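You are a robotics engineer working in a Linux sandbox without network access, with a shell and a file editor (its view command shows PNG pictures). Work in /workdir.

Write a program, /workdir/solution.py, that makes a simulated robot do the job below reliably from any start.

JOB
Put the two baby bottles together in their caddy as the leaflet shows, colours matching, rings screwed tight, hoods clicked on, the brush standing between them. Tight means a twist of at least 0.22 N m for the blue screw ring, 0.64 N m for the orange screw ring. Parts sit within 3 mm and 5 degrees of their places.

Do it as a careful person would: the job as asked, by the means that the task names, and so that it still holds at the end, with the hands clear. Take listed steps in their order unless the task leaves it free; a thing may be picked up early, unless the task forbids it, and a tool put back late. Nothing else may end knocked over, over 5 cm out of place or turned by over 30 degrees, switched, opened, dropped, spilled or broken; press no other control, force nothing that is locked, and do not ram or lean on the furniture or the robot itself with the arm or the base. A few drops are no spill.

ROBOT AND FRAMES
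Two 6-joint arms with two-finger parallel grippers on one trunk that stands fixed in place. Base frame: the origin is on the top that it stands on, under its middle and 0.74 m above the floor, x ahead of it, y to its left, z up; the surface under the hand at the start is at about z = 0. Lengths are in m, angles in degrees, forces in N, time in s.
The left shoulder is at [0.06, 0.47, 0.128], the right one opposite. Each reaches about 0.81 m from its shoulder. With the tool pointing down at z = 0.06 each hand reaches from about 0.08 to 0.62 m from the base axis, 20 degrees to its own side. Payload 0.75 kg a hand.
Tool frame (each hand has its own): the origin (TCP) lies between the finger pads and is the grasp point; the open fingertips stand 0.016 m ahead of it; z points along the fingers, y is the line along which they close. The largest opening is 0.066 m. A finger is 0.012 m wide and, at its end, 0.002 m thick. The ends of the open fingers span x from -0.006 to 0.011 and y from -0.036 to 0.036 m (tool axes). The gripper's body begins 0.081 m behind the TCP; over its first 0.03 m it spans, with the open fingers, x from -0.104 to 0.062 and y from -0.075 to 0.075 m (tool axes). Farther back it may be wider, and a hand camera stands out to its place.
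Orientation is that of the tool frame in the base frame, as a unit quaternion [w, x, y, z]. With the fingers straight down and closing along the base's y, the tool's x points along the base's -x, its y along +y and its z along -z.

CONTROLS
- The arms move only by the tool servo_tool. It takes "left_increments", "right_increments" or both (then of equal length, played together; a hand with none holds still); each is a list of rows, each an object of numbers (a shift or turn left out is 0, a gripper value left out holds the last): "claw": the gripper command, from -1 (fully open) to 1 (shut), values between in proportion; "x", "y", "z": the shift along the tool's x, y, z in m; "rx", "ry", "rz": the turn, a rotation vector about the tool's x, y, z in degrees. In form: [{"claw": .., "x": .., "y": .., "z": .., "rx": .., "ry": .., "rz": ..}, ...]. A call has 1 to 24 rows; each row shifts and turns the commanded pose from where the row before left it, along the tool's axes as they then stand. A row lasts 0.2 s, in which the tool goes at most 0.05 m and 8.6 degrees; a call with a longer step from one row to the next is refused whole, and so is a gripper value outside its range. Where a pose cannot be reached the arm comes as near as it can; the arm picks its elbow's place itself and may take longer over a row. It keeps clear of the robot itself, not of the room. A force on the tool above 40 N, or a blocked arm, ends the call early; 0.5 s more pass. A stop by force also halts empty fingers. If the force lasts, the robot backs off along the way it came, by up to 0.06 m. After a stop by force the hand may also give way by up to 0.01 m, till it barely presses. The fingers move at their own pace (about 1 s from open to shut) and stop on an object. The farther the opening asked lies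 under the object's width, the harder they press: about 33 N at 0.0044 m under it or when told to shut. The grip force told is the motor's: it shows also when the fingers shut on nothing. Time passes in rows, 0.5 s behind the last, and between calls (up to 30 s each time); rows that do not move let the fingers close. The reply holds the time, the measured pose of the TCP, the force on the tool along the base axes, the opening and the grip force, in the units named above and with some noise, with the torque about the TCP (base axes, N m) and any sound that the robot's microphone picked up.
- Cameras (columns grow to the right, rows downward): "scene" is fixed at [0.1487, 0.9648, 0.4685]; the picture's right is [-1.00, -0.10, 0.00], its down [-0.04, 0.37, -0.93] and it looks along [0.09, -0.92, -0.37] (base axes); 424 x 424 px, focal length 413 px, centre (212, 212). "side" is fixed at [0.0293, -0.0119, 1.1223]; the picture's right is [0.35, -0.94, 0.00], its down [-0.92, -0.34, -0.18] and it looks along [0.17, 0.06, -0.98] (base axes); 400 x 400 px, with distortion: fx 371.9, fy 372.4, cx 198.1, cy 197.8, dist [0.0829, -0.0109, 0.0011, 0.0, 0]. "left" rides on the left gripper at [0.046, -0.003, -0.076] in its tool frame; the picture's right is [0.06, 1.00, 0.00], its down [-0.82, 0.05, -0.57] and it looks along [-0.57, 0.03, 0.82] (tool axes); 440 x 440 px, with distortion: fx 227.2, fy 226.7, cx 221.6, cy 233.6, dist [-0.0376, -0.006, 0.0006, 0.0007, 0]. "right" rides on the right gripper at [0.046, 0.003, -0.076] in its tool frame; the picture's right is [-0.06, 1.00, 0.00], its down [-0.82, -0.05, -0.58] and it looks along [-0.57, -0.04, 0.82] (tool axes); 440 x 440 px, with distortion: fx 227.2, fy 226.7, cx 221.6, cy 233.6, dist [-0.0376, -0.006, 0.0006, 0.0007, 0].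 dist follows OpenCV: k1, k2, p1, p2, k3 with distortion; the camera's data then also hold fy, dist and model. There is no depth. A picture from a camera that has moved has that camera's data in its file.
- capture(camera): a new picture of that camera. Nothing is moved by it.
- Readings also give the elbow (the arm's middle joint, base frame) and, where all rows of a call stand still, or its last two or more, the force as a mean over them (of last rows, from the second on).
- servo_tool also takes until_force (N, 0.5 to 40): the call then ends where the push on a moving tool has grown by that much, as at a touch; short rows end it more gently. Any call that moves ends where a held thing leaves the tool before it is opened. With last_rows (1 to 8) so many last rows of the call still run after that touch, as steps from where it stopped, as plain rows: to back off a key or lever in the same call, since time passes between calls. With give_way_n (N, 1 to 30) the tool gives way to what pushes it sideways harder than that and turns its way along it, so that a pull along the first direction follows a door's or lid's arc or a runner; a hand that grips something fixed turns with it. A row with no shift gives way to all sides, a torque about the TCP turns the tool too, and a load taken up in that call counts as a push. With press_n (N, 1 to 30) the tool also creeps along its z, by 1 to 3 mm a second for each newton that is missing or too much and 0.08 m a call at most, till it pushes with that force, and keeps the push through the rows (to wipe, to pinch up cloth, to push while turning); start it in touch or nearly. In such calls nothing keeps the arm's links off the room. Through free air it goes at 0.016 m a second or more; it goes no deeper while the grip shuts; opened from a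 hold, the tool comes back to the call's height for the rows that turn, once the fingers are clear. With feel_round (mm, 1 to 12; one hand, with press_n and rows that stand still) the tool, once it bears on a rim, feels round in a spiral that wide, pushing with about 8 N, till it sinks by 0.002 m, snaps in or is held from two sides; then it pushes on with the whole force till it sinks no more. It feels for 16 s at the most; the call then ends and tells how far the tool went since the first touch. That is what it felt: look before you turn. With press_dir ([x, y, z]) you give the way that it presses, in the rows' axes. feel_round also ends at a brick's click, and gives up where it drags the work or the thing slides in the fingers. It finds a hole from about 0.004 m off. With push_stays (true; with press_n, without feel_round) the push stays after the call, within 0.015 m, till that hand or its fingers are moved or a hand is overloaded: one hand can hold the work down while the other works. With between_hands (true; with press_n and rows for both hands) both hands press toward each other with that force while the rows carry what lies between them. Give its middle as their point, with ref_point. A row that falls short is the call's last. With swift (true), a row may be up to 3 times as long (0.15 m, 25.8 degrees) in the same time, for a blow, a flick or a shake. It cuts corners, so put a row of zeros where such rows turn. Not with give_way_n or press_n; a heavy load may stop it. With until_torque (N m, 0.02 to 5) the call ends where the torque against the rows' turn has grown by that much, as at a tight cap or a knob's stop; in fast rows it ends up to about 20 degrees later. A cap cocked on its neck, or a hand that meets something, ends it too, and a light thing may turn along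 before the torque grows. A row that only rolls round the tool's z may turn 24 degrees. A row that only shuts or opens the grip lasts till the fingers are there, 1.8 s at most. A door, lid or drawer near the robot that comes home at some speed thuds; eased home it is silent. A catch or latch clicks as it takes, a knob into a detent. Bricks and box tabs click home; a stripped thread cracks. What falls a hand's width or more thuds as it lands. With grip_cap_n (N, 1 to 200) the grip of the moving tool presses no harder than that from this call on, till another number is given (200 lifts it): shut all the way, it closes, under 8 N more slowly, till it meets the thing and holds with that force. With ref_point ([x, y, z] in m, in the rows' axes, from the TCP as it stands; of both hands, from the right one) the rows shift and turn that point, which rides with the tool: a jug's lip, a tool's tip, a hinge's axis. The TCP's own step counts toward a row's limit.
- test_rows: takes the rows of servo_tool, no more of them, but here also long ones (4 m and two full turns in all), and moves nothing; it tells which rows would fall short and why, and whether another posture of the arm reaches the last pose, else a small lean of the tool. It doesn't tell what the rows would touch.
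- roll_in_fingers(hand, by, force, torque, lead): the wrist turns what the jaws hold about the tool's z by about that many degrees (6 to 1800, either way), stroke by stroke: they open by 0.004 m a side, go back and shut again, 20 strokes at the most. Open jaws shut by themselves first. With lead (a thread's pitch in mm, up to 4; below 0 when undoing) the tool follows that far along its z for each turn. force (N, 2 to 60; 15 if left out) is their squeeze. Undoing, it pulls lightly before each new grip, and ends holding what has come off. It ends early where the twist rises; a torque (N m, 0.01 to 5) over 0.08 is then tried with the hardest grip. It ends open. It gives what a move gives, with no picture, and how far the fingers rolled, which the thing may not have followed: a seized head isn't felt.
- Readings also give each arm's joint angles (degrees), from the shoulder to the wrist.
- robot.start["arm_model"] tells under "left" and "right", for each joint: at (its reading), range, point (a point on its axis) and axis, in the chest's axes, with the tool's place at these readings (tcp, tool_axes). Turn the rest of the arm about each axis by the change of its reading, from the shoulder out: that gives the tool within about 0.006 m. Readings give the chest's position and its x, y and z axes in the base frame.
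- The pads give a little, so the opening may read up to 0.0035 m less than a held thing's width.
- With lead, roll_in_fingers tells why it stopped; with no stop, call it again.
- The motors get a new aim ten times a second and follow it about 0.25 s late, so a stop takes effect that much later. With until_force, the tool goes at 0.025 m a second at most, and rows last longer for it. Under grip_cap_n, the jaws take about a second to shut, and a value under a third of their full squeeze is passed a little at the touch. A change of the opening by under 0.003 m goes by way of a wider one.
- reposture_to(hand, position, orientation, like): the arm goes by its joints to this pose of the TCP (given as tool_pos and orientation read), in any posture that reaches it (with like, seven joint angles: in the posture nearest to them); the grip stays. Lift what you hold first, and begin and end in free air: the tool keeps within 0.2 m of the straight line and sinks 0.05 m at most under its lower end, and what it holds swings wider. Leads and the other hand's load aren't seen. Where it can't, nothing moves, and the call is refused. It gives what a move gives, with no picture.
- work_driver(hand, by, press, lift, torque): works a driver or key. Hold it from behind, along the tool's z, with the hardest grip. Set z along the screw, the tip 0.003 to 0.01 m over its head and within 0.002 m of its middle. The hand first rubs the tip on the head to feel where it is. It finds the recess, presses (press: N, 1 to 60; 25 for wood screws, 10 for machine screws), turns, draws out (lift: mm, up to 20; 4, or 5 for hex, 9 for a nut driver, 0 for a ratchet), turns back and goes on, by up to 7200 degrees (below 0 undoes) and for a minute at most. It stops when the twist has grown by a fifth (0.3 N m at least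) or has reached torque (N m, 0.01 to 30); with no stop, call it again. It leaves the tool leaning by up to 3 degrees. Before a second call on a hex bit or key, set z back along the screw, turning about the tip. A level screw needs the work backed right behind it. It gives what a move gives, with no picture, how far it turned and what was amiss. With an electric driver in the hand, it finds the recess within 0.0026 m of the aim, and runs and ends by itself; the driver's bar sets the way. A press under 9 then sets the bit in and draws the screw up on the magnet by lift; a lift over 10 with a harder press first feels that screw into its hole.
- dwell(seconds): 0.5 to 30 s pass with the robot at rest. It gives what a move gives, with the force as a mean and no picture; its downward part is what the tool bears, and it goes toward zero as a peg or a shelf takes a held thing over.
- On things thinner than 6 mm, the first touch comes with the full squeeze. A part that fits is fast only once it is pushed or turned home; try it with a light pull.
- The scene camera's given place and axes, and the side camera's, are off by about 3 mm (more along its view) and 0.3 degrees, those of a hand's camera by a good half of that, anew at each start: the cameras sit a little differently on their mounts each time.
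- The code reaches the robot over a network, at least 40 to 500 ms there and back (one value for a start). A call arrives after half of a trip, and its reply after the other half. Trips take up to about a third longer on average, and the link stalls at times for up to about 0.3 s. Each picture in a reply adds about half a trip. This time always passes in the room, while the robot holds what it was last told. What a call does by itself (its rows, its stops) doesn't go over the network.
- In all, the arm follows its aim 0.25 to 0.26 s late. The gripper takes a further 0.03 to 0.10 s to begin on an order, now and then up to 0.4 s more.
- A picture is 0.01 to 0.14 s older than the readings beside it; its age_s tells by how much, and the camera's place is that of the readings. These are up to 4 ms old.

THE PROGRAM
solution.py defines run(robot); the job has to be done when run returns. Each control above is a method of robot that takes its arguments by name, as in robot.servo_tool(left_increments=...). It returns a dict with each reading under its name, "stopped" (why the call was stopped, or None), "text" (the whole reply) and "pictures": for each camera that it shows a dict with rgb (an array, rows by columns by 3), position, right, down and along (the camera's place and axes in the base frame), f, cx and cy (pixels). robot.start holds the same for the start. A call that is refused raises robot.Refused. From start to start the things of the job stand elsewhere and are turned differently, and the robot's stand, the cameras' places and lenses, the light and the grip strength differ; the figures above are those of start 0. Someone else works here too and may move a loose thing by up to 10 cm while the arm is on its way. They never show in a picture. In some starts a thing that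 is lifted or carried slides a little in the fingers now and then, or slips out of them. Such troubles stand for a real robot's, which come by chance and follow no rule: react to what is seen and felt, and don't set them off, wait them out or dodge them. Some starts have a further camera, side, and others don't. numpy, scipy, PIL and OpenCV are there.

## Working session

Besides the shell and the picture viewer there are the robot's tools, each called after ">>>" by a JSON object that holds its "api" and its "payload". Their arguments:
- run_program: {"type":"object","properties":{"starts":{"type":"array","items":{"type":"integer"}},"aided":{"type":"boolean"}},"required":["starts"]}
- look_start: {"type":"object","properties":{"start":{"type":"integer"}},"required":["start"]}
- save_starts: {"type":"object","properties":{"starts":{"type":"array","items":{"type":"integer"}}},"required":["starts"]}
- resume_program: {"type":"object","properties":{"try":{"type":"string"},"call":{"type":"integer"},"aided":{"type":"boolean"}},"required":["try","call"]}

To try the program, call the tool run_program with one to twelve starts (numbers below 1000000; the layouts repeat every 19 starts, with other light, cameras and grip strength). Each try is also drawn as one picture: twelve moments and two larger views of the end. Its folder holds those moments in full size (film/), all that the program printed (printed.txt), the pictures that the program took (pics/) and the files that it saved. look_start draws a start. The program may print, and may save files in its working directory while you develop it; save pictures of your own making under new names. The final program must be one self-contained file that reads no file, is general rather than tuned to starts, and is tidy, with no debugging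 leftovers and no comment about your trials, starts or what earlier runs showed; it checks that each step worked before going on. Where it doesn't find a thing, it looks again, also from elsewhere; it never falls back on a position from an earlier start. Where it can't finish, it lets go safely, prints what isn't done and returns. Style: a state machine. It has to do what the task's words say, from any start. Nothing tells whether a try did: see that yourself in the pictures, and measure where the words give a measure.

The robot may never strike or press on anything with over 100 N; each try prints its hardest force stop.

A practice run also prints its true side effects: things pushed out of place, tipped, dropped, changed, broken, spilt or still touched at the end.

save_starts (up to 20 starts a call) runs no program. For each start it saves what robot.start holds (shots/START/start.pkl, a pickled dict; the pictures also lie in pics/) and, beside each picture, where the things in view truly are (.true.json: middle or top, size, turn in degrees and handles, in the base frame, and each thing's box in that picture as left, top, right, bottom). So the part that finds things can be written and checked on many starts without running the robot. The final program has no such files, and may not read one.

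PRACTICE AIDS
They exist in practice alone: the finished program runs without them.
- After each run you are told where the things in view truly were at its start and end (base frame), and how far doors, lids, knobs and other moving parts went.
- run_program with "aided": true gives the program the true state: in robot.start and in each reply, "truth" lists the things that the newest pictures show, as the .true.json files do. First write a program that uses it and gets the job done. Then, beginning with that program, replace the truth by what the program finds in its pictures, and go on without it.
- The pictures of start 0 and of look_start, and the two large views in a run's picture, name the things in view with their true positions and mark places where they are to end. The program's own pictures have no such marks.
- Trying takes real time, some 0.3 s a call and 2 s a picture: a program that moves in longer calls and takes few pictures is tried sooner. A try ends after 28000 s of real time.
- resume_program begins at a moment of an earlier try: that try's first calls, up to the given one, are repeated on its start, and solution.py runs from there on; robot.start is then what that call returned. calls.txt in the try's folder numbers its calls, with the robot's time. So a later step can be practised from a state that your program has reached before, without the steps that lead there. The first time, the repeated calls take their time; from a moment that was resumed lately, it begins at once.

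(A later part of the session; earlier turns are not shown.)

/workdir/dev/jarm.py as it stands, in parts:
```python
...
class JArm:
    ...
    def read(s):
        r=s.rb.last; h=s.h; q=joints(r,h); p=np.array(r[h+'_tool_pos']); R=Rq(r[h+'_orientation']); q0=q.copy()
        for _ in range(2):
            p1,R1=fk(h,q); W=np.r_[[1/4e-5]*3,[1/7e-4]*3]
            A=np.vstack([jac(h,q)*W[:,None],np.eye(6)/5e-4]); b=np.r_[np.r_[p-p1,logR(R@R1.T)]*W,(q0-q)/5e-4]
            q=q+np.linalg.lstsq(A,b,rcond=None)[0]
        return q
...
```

>>> {"api": "run_program", "payload": {"starts": [38,12,16,22,24,34], "aided": true}}

```text
start 38: the program ran to its end; ended at 543 s after 287 calls; force stops 0; side effects: none; picture: runs/035_start38/film.png
truly, at the start (base frame, m): bottle caddy middle [0.302, 0.014, 0.015], turned -94.0 degrees; blue feeding bottle middle [0.402, 0.244, 0.059], turned -108.0 degrees; green vent tube middle [0.456, 0.125, 0.038], turned 84.0 degrees; bottle teat middle [0.234, 0.235, 0.022], turned -96.0 degrees; orange feeding bottle middle [0.428, -0.167, 0.059], turned 155.0 degrees; green vent tube middle [0.476, -0.089, 0.038], turned -93.0 degrees; bottle teat middle [0.092, -0.043, 0.022], turned -161.0 degrees; teat brush middle [0.423, 0.041, 0.082], turned -76.0 degrees; blue screw ring middle [0.127, 0.245, 0.014], turned 82.0 degrees; blue bottle hood middle [0.341, 0.386, 0.025], turned -40.0 degrees; orange screw ring middle [0.179, -0.265, 0.014], turned -74.0 degrees; orange bottle hood middle [0.465, -0.278, 0.025], turned 5.0 degrees; drip stand middle [0.423, 0.041, 0.035], turned -76.0 degrees; leaflet middle [0.632, 0.112, 0.133], turned -92.0 degrees
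truly, at the end (base frame, m): bottle caddy middle [0.302, 0.014, 0.015], turned -94.0 degrees; blue feeding bottle middle [0.402, 0.244, 0.059], turned -108.0 degrees; green vent tube middle [0.456, 0.125, 0.038], turned 84.0 degrees; bottle teat middle [0.234, 0.235, 0.022], turned -96.0 degrees; orange feeding bottle middle [0.428, -0.167, 0.059], turned 155.0 degrees; green vent tube middle [0.476, -0.089, 0.038], turned -93.0 degrees; bottle teat middle [0.092, -0.043, 0.022], turned -161.0 degrees; teat brush middle [0.425, 0.041, 0.082], turned -13.0 degrees; blue screw ring middle [0.127, 0.245, 0.014], turned 82.0 degrees; blue bottle hood middle [0.341, 0.386, 0.025], turned -40.0 degrees; orange screw ring middle [0.179, -0.265, 0.014], turned -74.0 degrees; orange bottle hood middle [0.465, -0.278, 0.025], turned 5.0 degrees; mug middle [0.64, -0.5, 0.048], turned -82.0 degrees
Not done: blue bottle, orange bottle, blue tube, orange tube, blue teat, orange teat, blue ring, orange ring, blue hood, orange hood, brush

start 12: the program ran to its end; ended at 321 s after 175 calls; force stops 0; side effects: none; picture: runs/035_start12/film.png
truly, at the start (base frame, m): bottle caddy middle [0.29, 0.03, 0.015], turned -101.0 degrees; blue feeding bottle middle [0.427, 0.146, 0.059], turned -104.0 degrees; green vent tube middle [0.309, -0.204, 0.038], turned -13.0 degrees; bottle teat middle [0.113, 0.144, 0.022], turned -93.0 degrees; orange feeding bottle middle [0.408, -0.18, 0.059], turned -128.0 degrees; green vent tube middle [0.441, 0.051, 0.014], turned -166.0 degrees; bottle teat middle [0.322, -0.286, 0.022], turned -174.0 degrees; teat brush middle [0.427, -0.018, 0.082], turned -74.0 degrees; blue screw ring middle [0.257, 0.221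, 0.014], turned 14.0 degrees; blue bottle hood middle [0.283, 0.321, 0.025], turned -37.0 degrees; orange screw ring middle [0.156, -0.214, 0.014], turned 98.0 degrees; orange bottle hood middle [0.246, -0.299, 0.025], turned 102.0 degrees; drip stand middle [0.427, -0.018, 0.035], turned -74.0 degrees; leaflet middle [0.611, 0.002, 0.133], turned -89.0 degrees
truly, at the end (base frame, m): bottle caddy middle [0.29, 0.03, 0.015], turned -101.0 degrees; blue feeding bottle middle [0.427, 0.146, 0.059], turned -104.0 degrees; green vent tube middle [0.309, -0.204, 0.038], turned -13.0 degrees; bottle teat middle [0.113, 0.144, 0.022], turned -93.0 degrees; orange feeding bottle middle [0.408, -0.18, 0.059], turned -128.0 degrees; green vent tube middle [0.443, 0.052, 0.014], turned -164.0 degrees; bottle teat middle [0.322, -0.286, 0.022], turned -174.0 degrees; teat brush middle [0.428, -0.018, 0.082], turned 48.0 degrees; blue screw ring middle [0.257, 0.221, 0.014], turned 14.0 degrees; blue bottle hood middle [0.283, 0.321, 0.025], turned -37.0 degrees; orange screw ring middle [0.156, -0.214, 0.014], turned 98.0 degrees; orange bottle hood middle [0.246, -0.299, 0.025], turned 102.0 degrees
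Not done: blue bottle, orange bottle, blue tube, orange tube, blue teat, orange teat, blue ring, orange ring, blue hood, orange hood, brush

start 16: the program ran to its end; ended at 278 s after 160 calls; force stops 0; side effects: none; picture: runs/035_start16/film.png
truly, at the start (base frame, m): bottle caddy middle [0.285, -0.05, 0.015], turned -90.0 degrees; blue feeding bottle middle [0.353, 0.123, 0.059], turned -67.0 degrees; green vent tube middle [0.417, -0.093, 0.05], turned 52.0 degrees; bottle teat middle [0.128, -0.145, 0.022], turned 99.0 degrees; orange feeding bottle middle [0.38, -0.204, 0.059], turned -67.0 degrees; green vent tube middle [0.203, -0.04, 0.038], turned -108.0 degrees; bottle teat middle [0.177, -0.311, 0.022], turned 133.0 degrees; teat brush middle [0.427, -0.028, 0.082], turned -67.0 degrees; blue screw ring middle [0.186, 0.16, 0.014], turned 75.0 degrees; blue bottle hood middle [0.242, 0.261, 0.025], turned 74.0 degrees; orange screw ring middle [0.268, -0.274, 0.014], turned -90.0 degrees; orange bottle hood middle [0.306, -0.386, 0.025], turned 76.0 degrees; drip stand middle [0.427, -0.028, 0.035], turned -67.0 degrees; leaflet middle [0.612, 0.062, 0.133], turned -89.0 degrees
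truly, at the end (base frame, m): bottle caddy middle [0.285, -0.05, 0.015], turned -90.0 degrees; blue feeding bottle middle [0.353, 0.123, 0.059], turned -67.0 degrees; green vent tube middle [0.417, -0.091, 0.05], turned 52.0 degrees; bottle teat middle [0.128, -0.145, 0.022], turned 99.0 degrees; orange feeding bottle middle [0.38, -0.204, 0.059], turned -67.0 degrees; green vent tube middle [0.203, -0.04, 0.038], turned -108.0 degrees; bottle teat middle [0.177, -0.311, 0.022], turned 133.0 degrees; teat brush middle [0.426, -0.027, 0.082], turned 47.0 degrees; blue screw ring middle [0.186, 0.16, 0.014], turned 75.0 degrees; blue bottle hood middle [0.242, 0.261, 0.025], turned 74.0 degrees; orange screw ring middle [0.268, -0.274, 0.014], turned -90.0 degrees; orange bottle hood middle [0.306, -0.386, 0.025], turned 76.0 degrees
Not done: blue bottle, orange bottle, blue tube, orange tube, blue teat, orange teat, blue ring, orange ring, blue hood, orange hood, brush

start 22: the program ran to its end; ended at 569 s after 341 calls; force stops 0; side effects: none; picture: runs/035_start22/film.png
truly, at the start (base frame, m): bottle caddy middle [0.286, -0.03, 0.015], turned -93.0 degrees; blue feeding bottle middle [0.439, 0.164, 0.059], turned -121.0 degrees; green vent tube middle [0.18, -0.098, 0.038], turned -32.0 degrees; bottle teat middle [0.165, 0.27, 0.022], turned -8.0 degrees; orange feeding bottle middle [0.263, -0.201, 0.059], turned -102.0 degrees; green vent tube middle [0.459, 0.262, 0.038], turned -149.0 degrees; bottle teat middle [0.059, -0.156, 0.022], turned -17.0 degrees; teat brush middle [0.435, -0.053, 0.082], turned -95.0 degrees; blue screw ring middle [0.268, 0.217, 0.014], turned -39.0 degrees; blue bottle hood middle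 [0.373, 0.303, 0.025], turned 74.0 degrees; orange screw ring middle [0.192, -0.297, 0.014], turned -83.0 degrees; orange bottle hood middle [0.412, -0.293, 0.025], turned -61.0 degrees; drip stand middle [0.435, -0.053, 0.035], turned -95.0 degrees; leaflet middle [0.607, -0.03, 0.133], turned -90.0 degrees
truly, at the end (base frame, m): bottle caddy middle [0.286, -0.03, 0.015], turned -93.0 degrees; blue feeding bottle middle [0.439, 0.164, 0.059], turned -121.0 degrees; green vent tube middle [0.18, -0.098, 0.038], turned -32.0 degrees; bottle teat middle [0.165, 0.27, 0.022], turned -8.0 degrees; orange feeding bottle middle [0.263, -0.201, 0.059], turned -102.0 degrees; green vent tube middle [0.459, 0.262, 0.038], turned -149.0 degrees; bottle teat middle [0.059, -0.156, 0.022], turned -17.0 degrees; teat brush middle [0.434, -0.054, 0.082], turned -38.0 degrees; blue screw ring middle [0.268, 0.217, 0.014], turned -39.0 degrees; blue bottle hood middle [0.373, 0.303, 0.025], turned 74.0 degrees; orange screw ring middle [0.192, -0.297, 0.014], turned -83.0 degrees; orange bottle hood middle [0.412, -0.293, 0.025], turned -61.0 degrees
Not done: blue bottle, orange bottle, blue tube, orange tube, blue teat, orange teat, blue ring, orange ring, blue hood, orange hood, brush

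start 24: the program ran to its end; ended at 658 s after 366 calls; force stops 0; side effects: none; picture: runs/035_start24/film.png
truly, at the start (base frame, m): bottle caddy middle [0.217, -0.097, 0.015], turned -93.0 degrees; blue feeding bottle middle [0.338, 0.093, 0.059], turned -110.0 degrees; green vent tube middle [0.255, 0.065, 0.038], turned 74.0 degrees; bottle teat middle [0.247, 0.197, 0.022], turned -96.0 degrees; orange feeding bottle middle [0.4, -0.301, 0.059], turned -61.0 degrees; green vent tube middle [0.328, 0.005, 0.038], turned -89.0 degrees; bottle teat middle [0.032, -0.229, 0.022], turned -122.0 degrees; teat brush middle [0.382, -0.162, 0.082], turned -77.0 degrees; blue screw ring middle [0.152, 0.206, 0.014], turned 95.0 degrees; blue bottle hood middle [0.385, 0.202, 0.025], turned 163.0 degrees; orange screw ring middle [0.181, -0.335, 0.014], turned 61.0 degrees; orange bottle hood middle [0.299, -0.333, 0.025], turned -41.0 degrees; drip stand middle [0.382, -0.162, 0.035], turned -77.0 degrees; leaflet middle [0.544, -0.026, 0.133], turned -90.0 degrees
truly, at the end (base frame, m): bottle caddy middle [0.218, -0.097, 0.015], turned -93.0 degrees; blue feeding bottle middle [0.338, 0.093, 0.059], turned -110.0 degrees; green vent tube middle [0.255, 0.065, 0.038], turned 74.0 degrees; bottle teat middle [0.247, 0.197, 0.022], turned -96.0 degrees; orange feeding bottle middle [0.4, -0.301, 0.059], turned -61.0 degrees; green vent tube middle [0.328, 0.005, 0.038], turned -89.0 degrees; bottle teat middle [0.032, -0.229, 0.022], turned -122.0 degrees; teat brush middle [0.38, -0.163, 0.082], turned -26.0 degrees; blue screw ring middle [0.152, 0.206, 0.014], turned 95.0 degrees; blue bottle hood middle [0.385, 0.202,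 0.025], turned 163.0 degrees; orange screw ring middle [0.181, -0.335, 0.014], turned 61.0 degrees; orange bottle hood middle [0.299, -0.333, 0.025], turned -41.0 degrees; drip stand middle [0.382, -0.163, 0.035], turned -77.0 degrees
Not done: blue bottle, orange bottle, blue tube, orange tube, blue teat, orange teat, blue ring, orange ring, blue hood, orange hood, brush

start 34: the program ran to its end; ended at 545 s after 307 calls; force stops 0; side effects: none; picture: runs/035_start34/film.png
truly, at the start (base frame, m): bottle caddy middle [0.277, -0.043, 0.015], turned -89.0 degrees; blue feeding bottle middle [0.354, 0.122, 0.059], turned -72.0 degrees; green vent tube middle [0.435, 0.029, 0.038], turned 6.0 degrees; bottle teat middle [0.11, 0.146, 0.022], turned -9.0 degrees; orange feeding bottle middle [0.333, -0.253, 0.059], turned -74.0 degrees; green vent tube middle [0.224, -0.232, 0.038], turned 22.0 degrees; bottle teat middle [0.082, -0.064, 0.022], turned -140.0 degrees; teat brush middle [0.405, -0.027, 0.082], turned -62.0 degrees; blue screw ring middle [0.271, 0.261, 0.014], turned 113.0 degrees; blue bottle hood middle [0.451, 0.162, 0.025], turned 123.0 degrees; orange screw ring middle [0.127, -0.282, 0.014], turned 179.0 degrees; orange bottle hood middle [0.26, -0.357, 0.025], turned 96.0 degrees; drip stand middle [0.405, -0.027, 0.035], turned -62.0 degrees; leaflet middle [0.632, -0.106, 0.133], turned -89.0 degrees
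truly, at the end (base frame, m): bottle caddy middle [0.277, -0.043, 0.015], turned -89.0 degrees; blue feeding bottle middle [0.354, 0.122, 0.059], turned -72.0 degrees; green vent tube middle [0.435, 0.029, 0.038], turned 6.0 degrees; bottle teat middle [0.11, 0.146, 0.022], turned -9.0 degrees; orange feeding bottle middle [0.333, -0.253, 0.059], turned -74.0 degrees; green vent tube middle [0.224, -0.232, 0.038], turned 22.0 degrees; bottle teat middle [0.082, -0.064, 0.022], turned -140.0 degrees; teat brush middle [0.407, -0.025, 0.082], turned -37.0 degrees; blue screw ring middle [0.271, 0.261, 0.014], turned 113.0 degrees; blue bottle hood middle [0.451, 0.162, 0.025], turned 123.0 degrees; orange screw ring middle [0.127, -0.282, 0.014], turned 179.0 degrees; orange bottle hood middle [0.26, -0.357, 0.025], turned 96.0 degrees
Not done: blue bottle, orange bottle, blue tube, orange tube, blue teat, orange teat, blue ring, orange ring, blue hood, orange hood, brush
```

```bash
cd /workdir; cat > dev/t65.py <<'E'
import glob,re,collections,sys
S=collections.defaultdict(list)
for f in sorted(glob.glob('/workdir/runs/%s_start*/out.txt'%sys.argv[1])):
    for blk in open(f).read().split('PLAN ')[1:]:
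        m=re.match(r'\((\S+), (\S+)\) (\S+) (\w+) (\S+)',blk)
        if m[5]=='None': continue
        S[m[2],m[3],m[4]].append((f.split('/')[3][9:],[round(float(x)) for x in re.findall(r'left (\S+) foot',blk)],re.findall(r'held pic \d+ sup (\S+)',blk)[1:],re.findall(r'held .*swing (\S+)',blk)[2:]))
for k in sorted(S):
    print(k,len(S[k]),'first',sum(len(r[1])==2 and r[1][1]<8 for r in S[k]),'sup',sorted(float(r[2][0]) for r in S[k])[::2])
    for r in S[k]:
        if len(r[1])!=2: print('    ',r)
E
python3 dev/t65.py 035 | cut -c1-200; grep -A28 "PLAN" runs/035_start16/out.txt | head -30 | cut -c1-150
```

```text
('0.101', '-10', 'SEAT') 8 first 8 sup [0.6, 0.64, 0.65, 0.68]
('0.101', '-10', 'back') 8 first 7 sup [0.06, 0.3, 0.34, 0.36]
     ('38', [11, 5, 0], ['0.38', '0.47'], ['0.7'])
('0.101', '0', 'SEAT') 1 first 1 sup [0.73]
('0.101', '0', 'back') 1 first 1 sup [0.55]
('0.128', '10', 'SEAT') 3 first 3 sup [0.63, 0.79]
('0.128', '10', 'back') 3 first 3 sup [0.63, 0.72]
('0.128', '20', 'SEAT') 12 first 11 sup [0.72, 0.78, 0.8, 0.82, 0.83, 0.84]
     ('12', [19, 13, 2], ['0.81', '0.79'], ['-0.1'])
('0.128', '20', 'back') 12 first 11 sup [0.54, 0.67, 0.7, 0.73, 0.75, 0.78]
     ('12', [11, 7, 1], ['0.73', '0.76'], ['0.8'])
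PLAN (0.0132, 0.128) 20 SEAT 1.1727033329935168
approach  [call 38 pic 16 t=70 real 145] ('brush', None)
    confirm pic 17 sup 0.58 shift [-0.7, -1.0, -0.0] err [-1.0, -0.5, -0.0] tilt 0.1/0
grasp  [call 41 pic 17 t=91 real 172] ('brush', None)
    confirm pic 18 sup 0.71 shift [-1.2, -1.7, 0.0] err [-1.8, -1.6, -0.0] tilt 0.4/0
    gap 0.0124 foot in tool [49.6, -0.0, 139.8]
carry  [call 50 pic 18 t=103 real 191] ('brush', None)
put_down  [call 52 pic 18 t=109 real 204] ('brush', None)
    held pic 19 sup 0.80 shift [0.3, -1.0, -1.6] swing -0.9 gap 0.0124 err [0.9, -1.6, 1.4] tilt 0.7/1
    caddy 205/225 [-0.3, -0.7] 0.10
    held pic 20 sup 0.82 shift [0.1, -0.0, -0.8] swing 0.0 gap 0.0124 err [0.9, -1.7, 1.7] tilt 0.5/1
    caddy 181/225 [0.2, 0.1] 0.04
    lowered [-0.7, -0.1, -13.4] lag 1.1 left 16.1 foot off [0.4, -0.5, 16.1] F [1.4 1.9 1. ]
    lowered [-0.2, -0.2, -14.1] lag 5.9 left 2.0 foot off [0.5, -0.4, 2.0] F [ 0.9 -0.5  6.9]
check_seat  [call 67 pic 20 t=128 real 249] ('brush', None)
    caddy 484/511 [0.1, 0.0] -0.13
    in_seat pic 22 sup 0.78 shift [-0.1, -0.2, -0.0] err [-0.1, -0.8, -0.0] tilt 0.1/0
    seated off [-0.1, -0.2, 0.0] err [-0.1, -0.8, -0.0] tilt 0.0/0
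PLAN (0.0132, 0.128) 20 back 0.8889847721037801
approach  [call 72 pic 22 t=135 real 263] ('brush', None)
    confirm pic 23 sup 0.71 shift [-0.3, -1.2, -0.0] err [-0.4, -2.0, -0.0] tilt 0.3/0
grasp  [call 75 pic 23 t=139 real 272] ('brush', None)
    confirm pic 24 sup 0.80 shift [0.0, -2.4, 0.0] err [-0.4, -3.9, 0.0] tilt 0.6/0
    gap 0.0125 foot in tool [47.0, -0.0, 137.5]
carry  [call 80 pic 24 t=146 real 285] ('brush', None)
put_down  [call 82 pic 24 t=151 real 294] ('brush', None)
    held pic 25 sup 0.68 shift [-1.5, -0.5, -0.4] swing -1.7 gap 0.0125 err [-0.7, -0.9, 0.9] tilt 1.5/1
    held pic 26 sup 0.73 shift [0.1, 0.3, 0.0] swing 0.7 gap 0.0125 err [-1.2, -1.3, 1.7] tilt 0.5/2
    lowered [0.1, -0.1, -5.5] lag 1.6 left 7.6 foot off [0.1, 0.4, 7.6] F [1.8 2.4 1.1]
    lowered [-0.2, 0.0, -6.2] lag 1.4 left 1.4 foot off [-0.0, 0.5, 1.4] F [0.7 1.  3.7]
```

```bash
cd /workdir; wc -l src/*.py; cat src/i_grip.py
```

```text
    81 src/a_head.py
   286 src/b_arm.py
   226 src/c_shapes.py
   117 src/d_space.py
    98 src/e_view.py
   193 src/f_calib.py
   187 src/g_find.py
   195 src/h_scene.py
   245 src/i_grip.py
    98 src/j_crew.py
   363 src/k_job.py
  2089 total


# --------------------------------------------------------------------------------------- grips

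PAD = np.array([0.002, 0.0, 0.010])
IN_VIEW = np.array([-0.04, 0.0, 0.06])
SPIN_STEP = 15 * DEG
TILTS = np.array([0, *(sign * tilt for tilt in (10, 20, 30, 45, 60, 75, 90, 105, 120, 135, 150, 165) for sign in (1, -1)), 180]) * DEG
UPRIGHT_TILTS = np.array([0, 10, 20, 30, 40, 50]) * DEG
PARK = np.array([0, -25, 95, 0, 100, 0]) * DEG
HOVER = 0.075
PITCH_COST = 80 * DEG
AWKWARD = 6.0
LEAST_ROOM = 0.14
# Where a part is gripped: its width there, and how near its foot the fingers may come.
GRIP_SITE = {"bottle": (0.0432, 0.103), "tube": (0.042, 0.063), "teat": (0.0336, 0.0055), "ring": (0.0554, 0.004),
             "hood": (0.056, 0.008), "brush": (0.0152, 0.098)}
TURNING_SITES = {"bottle": [(0.0542, 0.015), (0.0542, 0.06)], "tube": [(0.0076, 0.008), (0.0076, 0.035)],
                 "brush": [(0.0152, 0.005), (0.0152, 0.05), (0.0132, 0.128)]}
HOLDING_SITE = (0.0542, 0.057)

Station = collections.namedtuple("Station", "cost side grip way path")


class Grip:
    """How a hand holds a part: the part's pose in the tool frame, and its width between the fingers."""

    def __init__(self, part, width, lowest, tilt, pad=PAD, play=0.014):
        axes = facing(0, tilt).T
        height = lowest + max(0.016 - pad[2], 0) * max(np.cos(tilt), 0) + 0.007 * abs(np.sin(tilt))
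        self.held, self.width, self.tilt = part.at(pad - height * axes[:, 2], axes), width, tilt
        self.opening = min(width + play, FULL_GAP) if width else 0.0

    def suits_hand(self):
        """Whether the part keeps clear of the hand, and no bristles hide it from the hand's camera."""
        balls = hand_balls(max(self.width, 0.017))
        gaps = Solids([self.held]).distance(balls[:, :3]) - balls[:, 3]
        hidden = self.held.kind == "brush" and -50 * DEG < self.tilt < -15 * DEG
        return not hidden and gaps[:-2 * len(FINGER_BALLS)].min() > 0.004 and gaps.min() > -0.003

    def tool_near(self, pose, R):
        """The tool's pose, with axes as near to R as may be, when the part has this pose."""
        R = aligning(R @ self.held.axis, pose.axis) @ R
        p = pose.foot - R @ self.held.foot
        fingers = placed(hand_balls(self.opening)[-2 * len(FINGER_BALLS):], p, R)
        return p + UP * np.clip(0.003 - np.min(fingers[:, 2] - fingers[:, 3]), 0, 0.004), R

    def tools_around(self, pose):
        """The tool's poses all around the part, clockwise."""
        leaning = norm(pose.axis[:2]) > 0.2
        axes = about_z(np.arctan2(pose.axis[1], pose.axis[0]) * leaning) @ about_y(angle_between(pose.axis, UP))
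        return [self.tool_near(pose, axes @ about_z(-spin) @ self.held.axes.T) for spin in np.arange(0, 2 * np.pi, SPIN_STEP)]

    def part_at(self, p, R):
        return self.held.at(p + R @ self.held.foot, R @ self.held.axes)

    def take(self, pose, p, R):
        """Notes where the part lies in the hand."""
        self.held = pose.at(R.T @ (pose.foot - p), R.T @ pose.axes)

    def centre(self):
        """Closing fingers bring the part midway between them."""
        axis = self.held.axis
        self.held = self.held.at(self.held.foot * [1, 0, 1], aligning(axis, unit(axis * [1, 0, 1])) @ self.held.axes)


def strain(path):
    """A cost for postures near the end of a joint's range, of the arm's reach or of the wrist's bend."""
    if not all(within_limits(q, 2 * DEG) and outreach(q) > 0.1 for q in path) or np.abs(path - path[0]).max() > 50 * DEG:
        return np.inf
    spare = np.minimum(path - JOINT_LOW, JOINT_HIGH - path)
    spare[:, 4] = np.minimum(spare[:, 4], np.abs(path[:, 4]) - STRAIGHT_WRIST)
    return np.square(np.maximum(1 - spare / (np.array([20, 15, 30, 25, 15, 25]) * DEG), 0)).sum(1).max() + 0.2 * (path[0, 4] < 0)


def from_above(p, R):
    return [p, p + 0.4 * HOVER * UP, p + HOVER * UP]


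def from_behind(p, R):
    back = p - 0.055 * R[:, 2]
    return [p, back, back + HOVER * UP]


def in_the_air(p, R):
    return [p]


def cheapest(stations):
    return min(filter(None, stations), key=lambda station: station.cost, default=None)


def longest_run(stations):
    """The longest row of neighbouring stations that an arm can pass through in one go."""
    runs = [[]]
    for station in stations * 2:
        if not station or (runs[-1] and np.abs(station.path[0] - runs[-1][-1].path[0]).max() > 40 * DEG):
            runs.append([])
        runs[-1] += [station] if station else []
    return max(runs, key=len)


class Planner:
    """Chooses arms, grips and postures, away from the stations at which a step has failed."""

    def __init__(self, arms, scene):
        self.arms, self.scene, self.failed = arms, scene, []

    def stations(self, side, grip, pose, things, way=from_above, other=None, least_room=LEAST_ROOM):
        """The ways in which an arm can get at a part in this pose; None stands for each that fails."""
        chain, hand = self.arms[side].chain, hand_balls(grip.opening)
        other = mirrored(OTHER[side], PARK) if other is None else other
        space = Space(chain, hand, things, arm_balls(self.arms[OTHER[side]].chain, other, hand_balls(FULL_GAP)))
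        margins = np.full(LINKS + len(hand), 0.03)
        margins[FINGERS] = 0.014

        def station(p, R):
            height = (hand[:, :3] @ R[2] + p[2] - hand[:, 3]) / margins[LINKS:]
            palm_height = height[:-2 * len(FINGER_BALLS)]
            if height.min() < max(least_room, 0) or palm_height.min() < max(least_room, 0) + 0.15:
                return None
            path = [chain.posture(point, R) for point in way(p, R)]
            if any(q is None for q in path):
                return None
            path = min(np.array(path), np.array([flipped(q) for q in path]), key=strain)
            if strain(path) == np.inf:
                return None
            room = np.r_[space.gaps(path).min(0) / margins, palm_height]
            if room.min() < least_room:
                return None
            cost = np.sum(np.maximum(1 - room, 0) ** 3) + strain(path) + angle_between(R[:, 2], -UP) / PITCH_COST
            cost += sum(np.exp(-(travel(path[0], bad.path[0]) / 0.12) ** 2) for bad in self.failed if bad.side == side)
            return Station(cost, side, grip, way, path)
        return [station(p, R) for p, R in grip.tools_around(pose)]

    def reachable(self, side, grip, pose, part, way=from_above, least_room=LEAST_ROOM):
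        """The stations at which an arm gets at a part in this pose."""
        things = self.scene.things() if way is in_the_air else self.scene.around(pose, part)
        return list(filter(None, self.stations(side, grip, pose, things, way, least_room=least_room)))

    def nearest(self, stations, start=None):
        """The best of some stations, with the cost of getting there added; or None."""
        return cheapest(s._replace(cost=s.cost + 0.4 * travel(self.arms[s.side].q if start is None else start, s.path[-1])) for s in stations)

    def transfer(self, holds, source, target, reachable):
        """The best station to pick a part up at, with a hold that can also put it down; with the whole cost."""
        best = None
        for side, grip in holds:
            least = sum(abs(angle_between(pose.axis, UP) - abs(grip.tilt)) for pose in (source, target)) / PITCH_COST
            pick = (not best or least < best.cost) and self.nearest(reachable(side, grip, source))
            place = pick and self.nearest(reachable(side, grip, target), pick.path[-1])
            best = cheapest([best, place and pick._replace(cost=pick.cost + place.cost)])
        return best

    def rests(self, part):
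        """Poses for a part on free spots of the table, the handiest first."""
        spots = TABLE_SPOTS[(TABLE_SPOTS[:, 0] > 0.1) & (np.abs(TABLE_SPOTS[:, 1]) < 0.38)]
        room = np.minimum(self.scene.solids(part).distance(spots + 0.015 * UP), 0.1)
        chosen = []
        for i in np.argsort(0.15 * norm(spots - TABLE_MIDDLE) - room):
            if room[i] > part.shape.height / 2 + 0.015 and len(chosen) < 5 and all(norm(spots[i] - spot) > 0.1 for spot in chosen):
                chosen.append(spots[i])
        ends = [end for end in (UP, -UP) if part.kind != "brush" and (part.axis[2] < -0.9 if end[2] < 0 else part.kind != "tube")]
        return [resting(part, spot, axis) for spot in chosen for axis in ends + rest_axes(part, True)[1::2]]

    def next_move(self, part, seat):
        """What to pick up, at which station, and where to take it; a part that is hemmed in has its neighbours moved first."""
        gaps = {other: gap_between(other, Solids([part])) for other in self.scene.loose if other is not part and other.kind != "brush"}
        neighbours = [(other, rest) for other in sorted(gaps, key=gaps.get) if gaps[other] < 0.04 for rest in self.rests(other)[:1]]
        for cramped in (False, True):
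            for moved, target in [(part, seat)] + neighbours:
                station, target = self.fetching(moved, target, cramped)
                if station:
                    return moved, station, target
        return part, None, None

    def fetching(self, part, target, cramped):
        """Where to pick a part up and where to take it: to its target, or else to a free spot for a better grip."""
        def holds_at(site):
            grips = [Grip(part, *site, tilt, play=0.007 if cramped else 0.014) for tilt in TILTS]
            return [(side, grip) for grip in grips if grip.suits_hand() for side in SIDES]
        reachable = functools.cache(lambda side, grip, pose: self.reachable(side, grip, pose, part, least_room=-0.1 if cramped else LEAST_ROOM))
        holds = holds_at(GRIP_SITE[part.kind])
        direct = self.transfer(holds, part, target, reachable)
        if direct and direct.cost < AWKWARD:
            return direct, target
        others = [hold for site in TURNING_SITES.get(part.kind, []) for hold in holds_at(site)]
        firsts, seconds = ([hold for hold in some if reachable(*hold, pose)] for some, pose in ((holds + others, part), (holds, target)))
        options = [(direct.cost, direct, target)] if direct else []
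        for rest in self.rests(part):
            first = self.transfer(firsts, part, rest, reachable)
            second = first and self.transfer(seconds, rest, target, reachable)
            options += [(first.cost + (second.cost if second else 3 * AWKWARD), first, rest)] if first else []
            if sum(cost < 3 * AWKWARD for cost, *_ in options) > 8:
                break
        return min(options, key=lambda option: option[0], default=(0, None, None))[1:]

    def upright_stations(self, part, site, pad=PAD, way=from_above, sides=SIDES):
        """All stations at a standing part, for the least tilts that have any."""
        found = []
        for tilt in UPRIGHT_TILTS:
            if not found or tilt / PITCH_COST < cheapest(found).cost:
                grip = Grip(part, *site, tilt, pad)
                found += [station for side in sides for station in self.reachable(side, grip, part, part, way)]
        if not found:
            raise Trouble(f"no arm can get at the {part}")
        return found

    def viewpoints(self, part, side):
        """Postures from which an arm sees a part from near by, and from two directions if it can."""
        top = part.middle + UP * min(part.shape.height * abs(part.axis[2]) / 2, 0.04)
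        found = self.upright_stations(part.at(top, np.eye(3)), (FULL_GAP, 0.0), IN_VIEW, in_the_air, [side])
        first = self.nearest(found).path[0]
        ahead = self.arms[side].chain.pose(first)[1][:, 0]
        others = [s for s in found if angle_between(self.arms[side].chain.pose(s.path[0])[1][:, 0], ahead) > 70 * DEG]
        return [first, self.nearest(others, first).path[0]] if others else [first]

    def stroke(self, ring, side, wanted, other=None):
        """The best row of stations along which an arm can turn a ring, with its cost."""
        best = np.inf, []
        for tilt in UPRIGHT_TILTS:
            grip = Grip(ring, *GRIP_SITE["ring"], tilt, PAD * [0, 0, 1])
            run = longest_run(self.stations(side, grip, ring, self.scene.around(ring, ring), other=other))
            count = min(len(run), int(wanted / SPIN_STEP) + 1)
            for part in (run[i:i + count] for i in range(len(run) - count + 1) if count > 1):
                cost = np.mean([station.cost for station in part]) + wanted / SPIN_STEP / (count - 1) / 2
                best = min(best, (cost, part), key=lambda option: option[0])
        return best

    def running_down(self, ring):
        _, stroke = min((self.stroke(ring, side, 300 * DEG) for side in SIDES), key=lambda option: option[0])
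        if not stroke:
            raise Trouble(f"no arm can turn the {ring}")
        return stroke

    def tightening(self, bottle, ring):
        """A station for one arm to hold the bottle from the side, and a stroke for the other."""
        grip, options = Grip(bottle, *HOLDING_SITE, 90 * DEG, np.array([0, 0, 0.004])), []
        for side in SIDES:
            for hold in sorted(self.reachable(side, grip, bottle, bottle, from_behind), key=lambda s: s.cost)[:3]:
                cost, stroke = self.stroke(ring, OTHER[side], 45 * DEG, hold.path[0])
                options += [(hold.cost + cost, hold, stroke)] * bool(stroke)
        if not options:
            raise Trouble(f"the arms cannot hold the {bottle} and turn its ring")
        return min(options, key=lambda option: option[0])[1:]
```

```bash
cd /workdir; cat dev/t64.py; cat dev/build.sh dev/mk.sh; cat dev/t31.py | head -80
```

```text
from smoke import *
for n in map(int,sys.argv[1:]):
    b,j=make(n); sc=j.scene; pl=j.planner
    for slot in SLOTS[:-1]:
        p=sc.part_for(slot); p.move_to(sc.seat(slot,p)); sc.seated[slot]=p
    part=sc.part_for(SLOTS[-1]); seat=sc.seat(SLOTS[-1],part); out=[]
    for site in ((0.0152,0.098),(0.0152,0.104),(0.0132,0.128)):
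        row=[]
        for tilt in (-60,-10,0,10,20,45,60):
            g=Grip(part,*site,tilt*DEG)
            st=g.suits_hand() and pl.transfer([(s,g) for s in SIDES],part,seat,lambda s,g,p:pl.reachable(s,g,p,part))
            row.append('%4.1f'%st.cost if st else '  - ')
        out.append(' '.join(row))
    print('%2d'%n,' | '.join(out))
#!/bin/sh
cat /workdir/src/[a-z]_*.py > /workdir/dev/core.py
#!/bin/sh
# development build: sources + appendix (+ optional hook file)
sh /workdir/dev/build.sh; cat /workdir/dev/core.py /workdir/dev/debug.py "$@" > /workdir/solution.py
from smoke import *
for n in map(int,sys.argv[1:]):
    b,j=make(n); state=j.choose
    try:
        while state:
            last=state.__name__; state=state()
        print(n,'ok',b.n,b.rows,pics[0])
    except Trouble as t:
        print(n,last,j.slot,t)
        import traceback; tb=t.__traceback__
        while tb.tb_next: tb=tb.tb_next
        L=tb.tb_frame.f_locals
        if 'goal' in L:
            arm=L['arm']; print(arm.side,arm.q/DEG,L['goal']/DEG,L['other'].q/DEG,j.crew.engaged.keys()); print(arm.pose)
            S=Space(arm.chain,L['hand'],L['things'],arm_balls(L['other'].chain,L['other'].q,hand_balls(L['other'].gap)))
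            g=S.gaps([arm.q,L['goal']],True); print(g.min(1)*1000,g.argmin(1),outreach(arm.q),outreach(L['goal']))
            pickle.dump((arm.side,arm.q,L['goal'],L['hand'],[(t.kind,t.colour,t.foot,t.axes) for t in L['things']],S.other),open(f'/workdir/v/route{n}.pkl','wb'))
```

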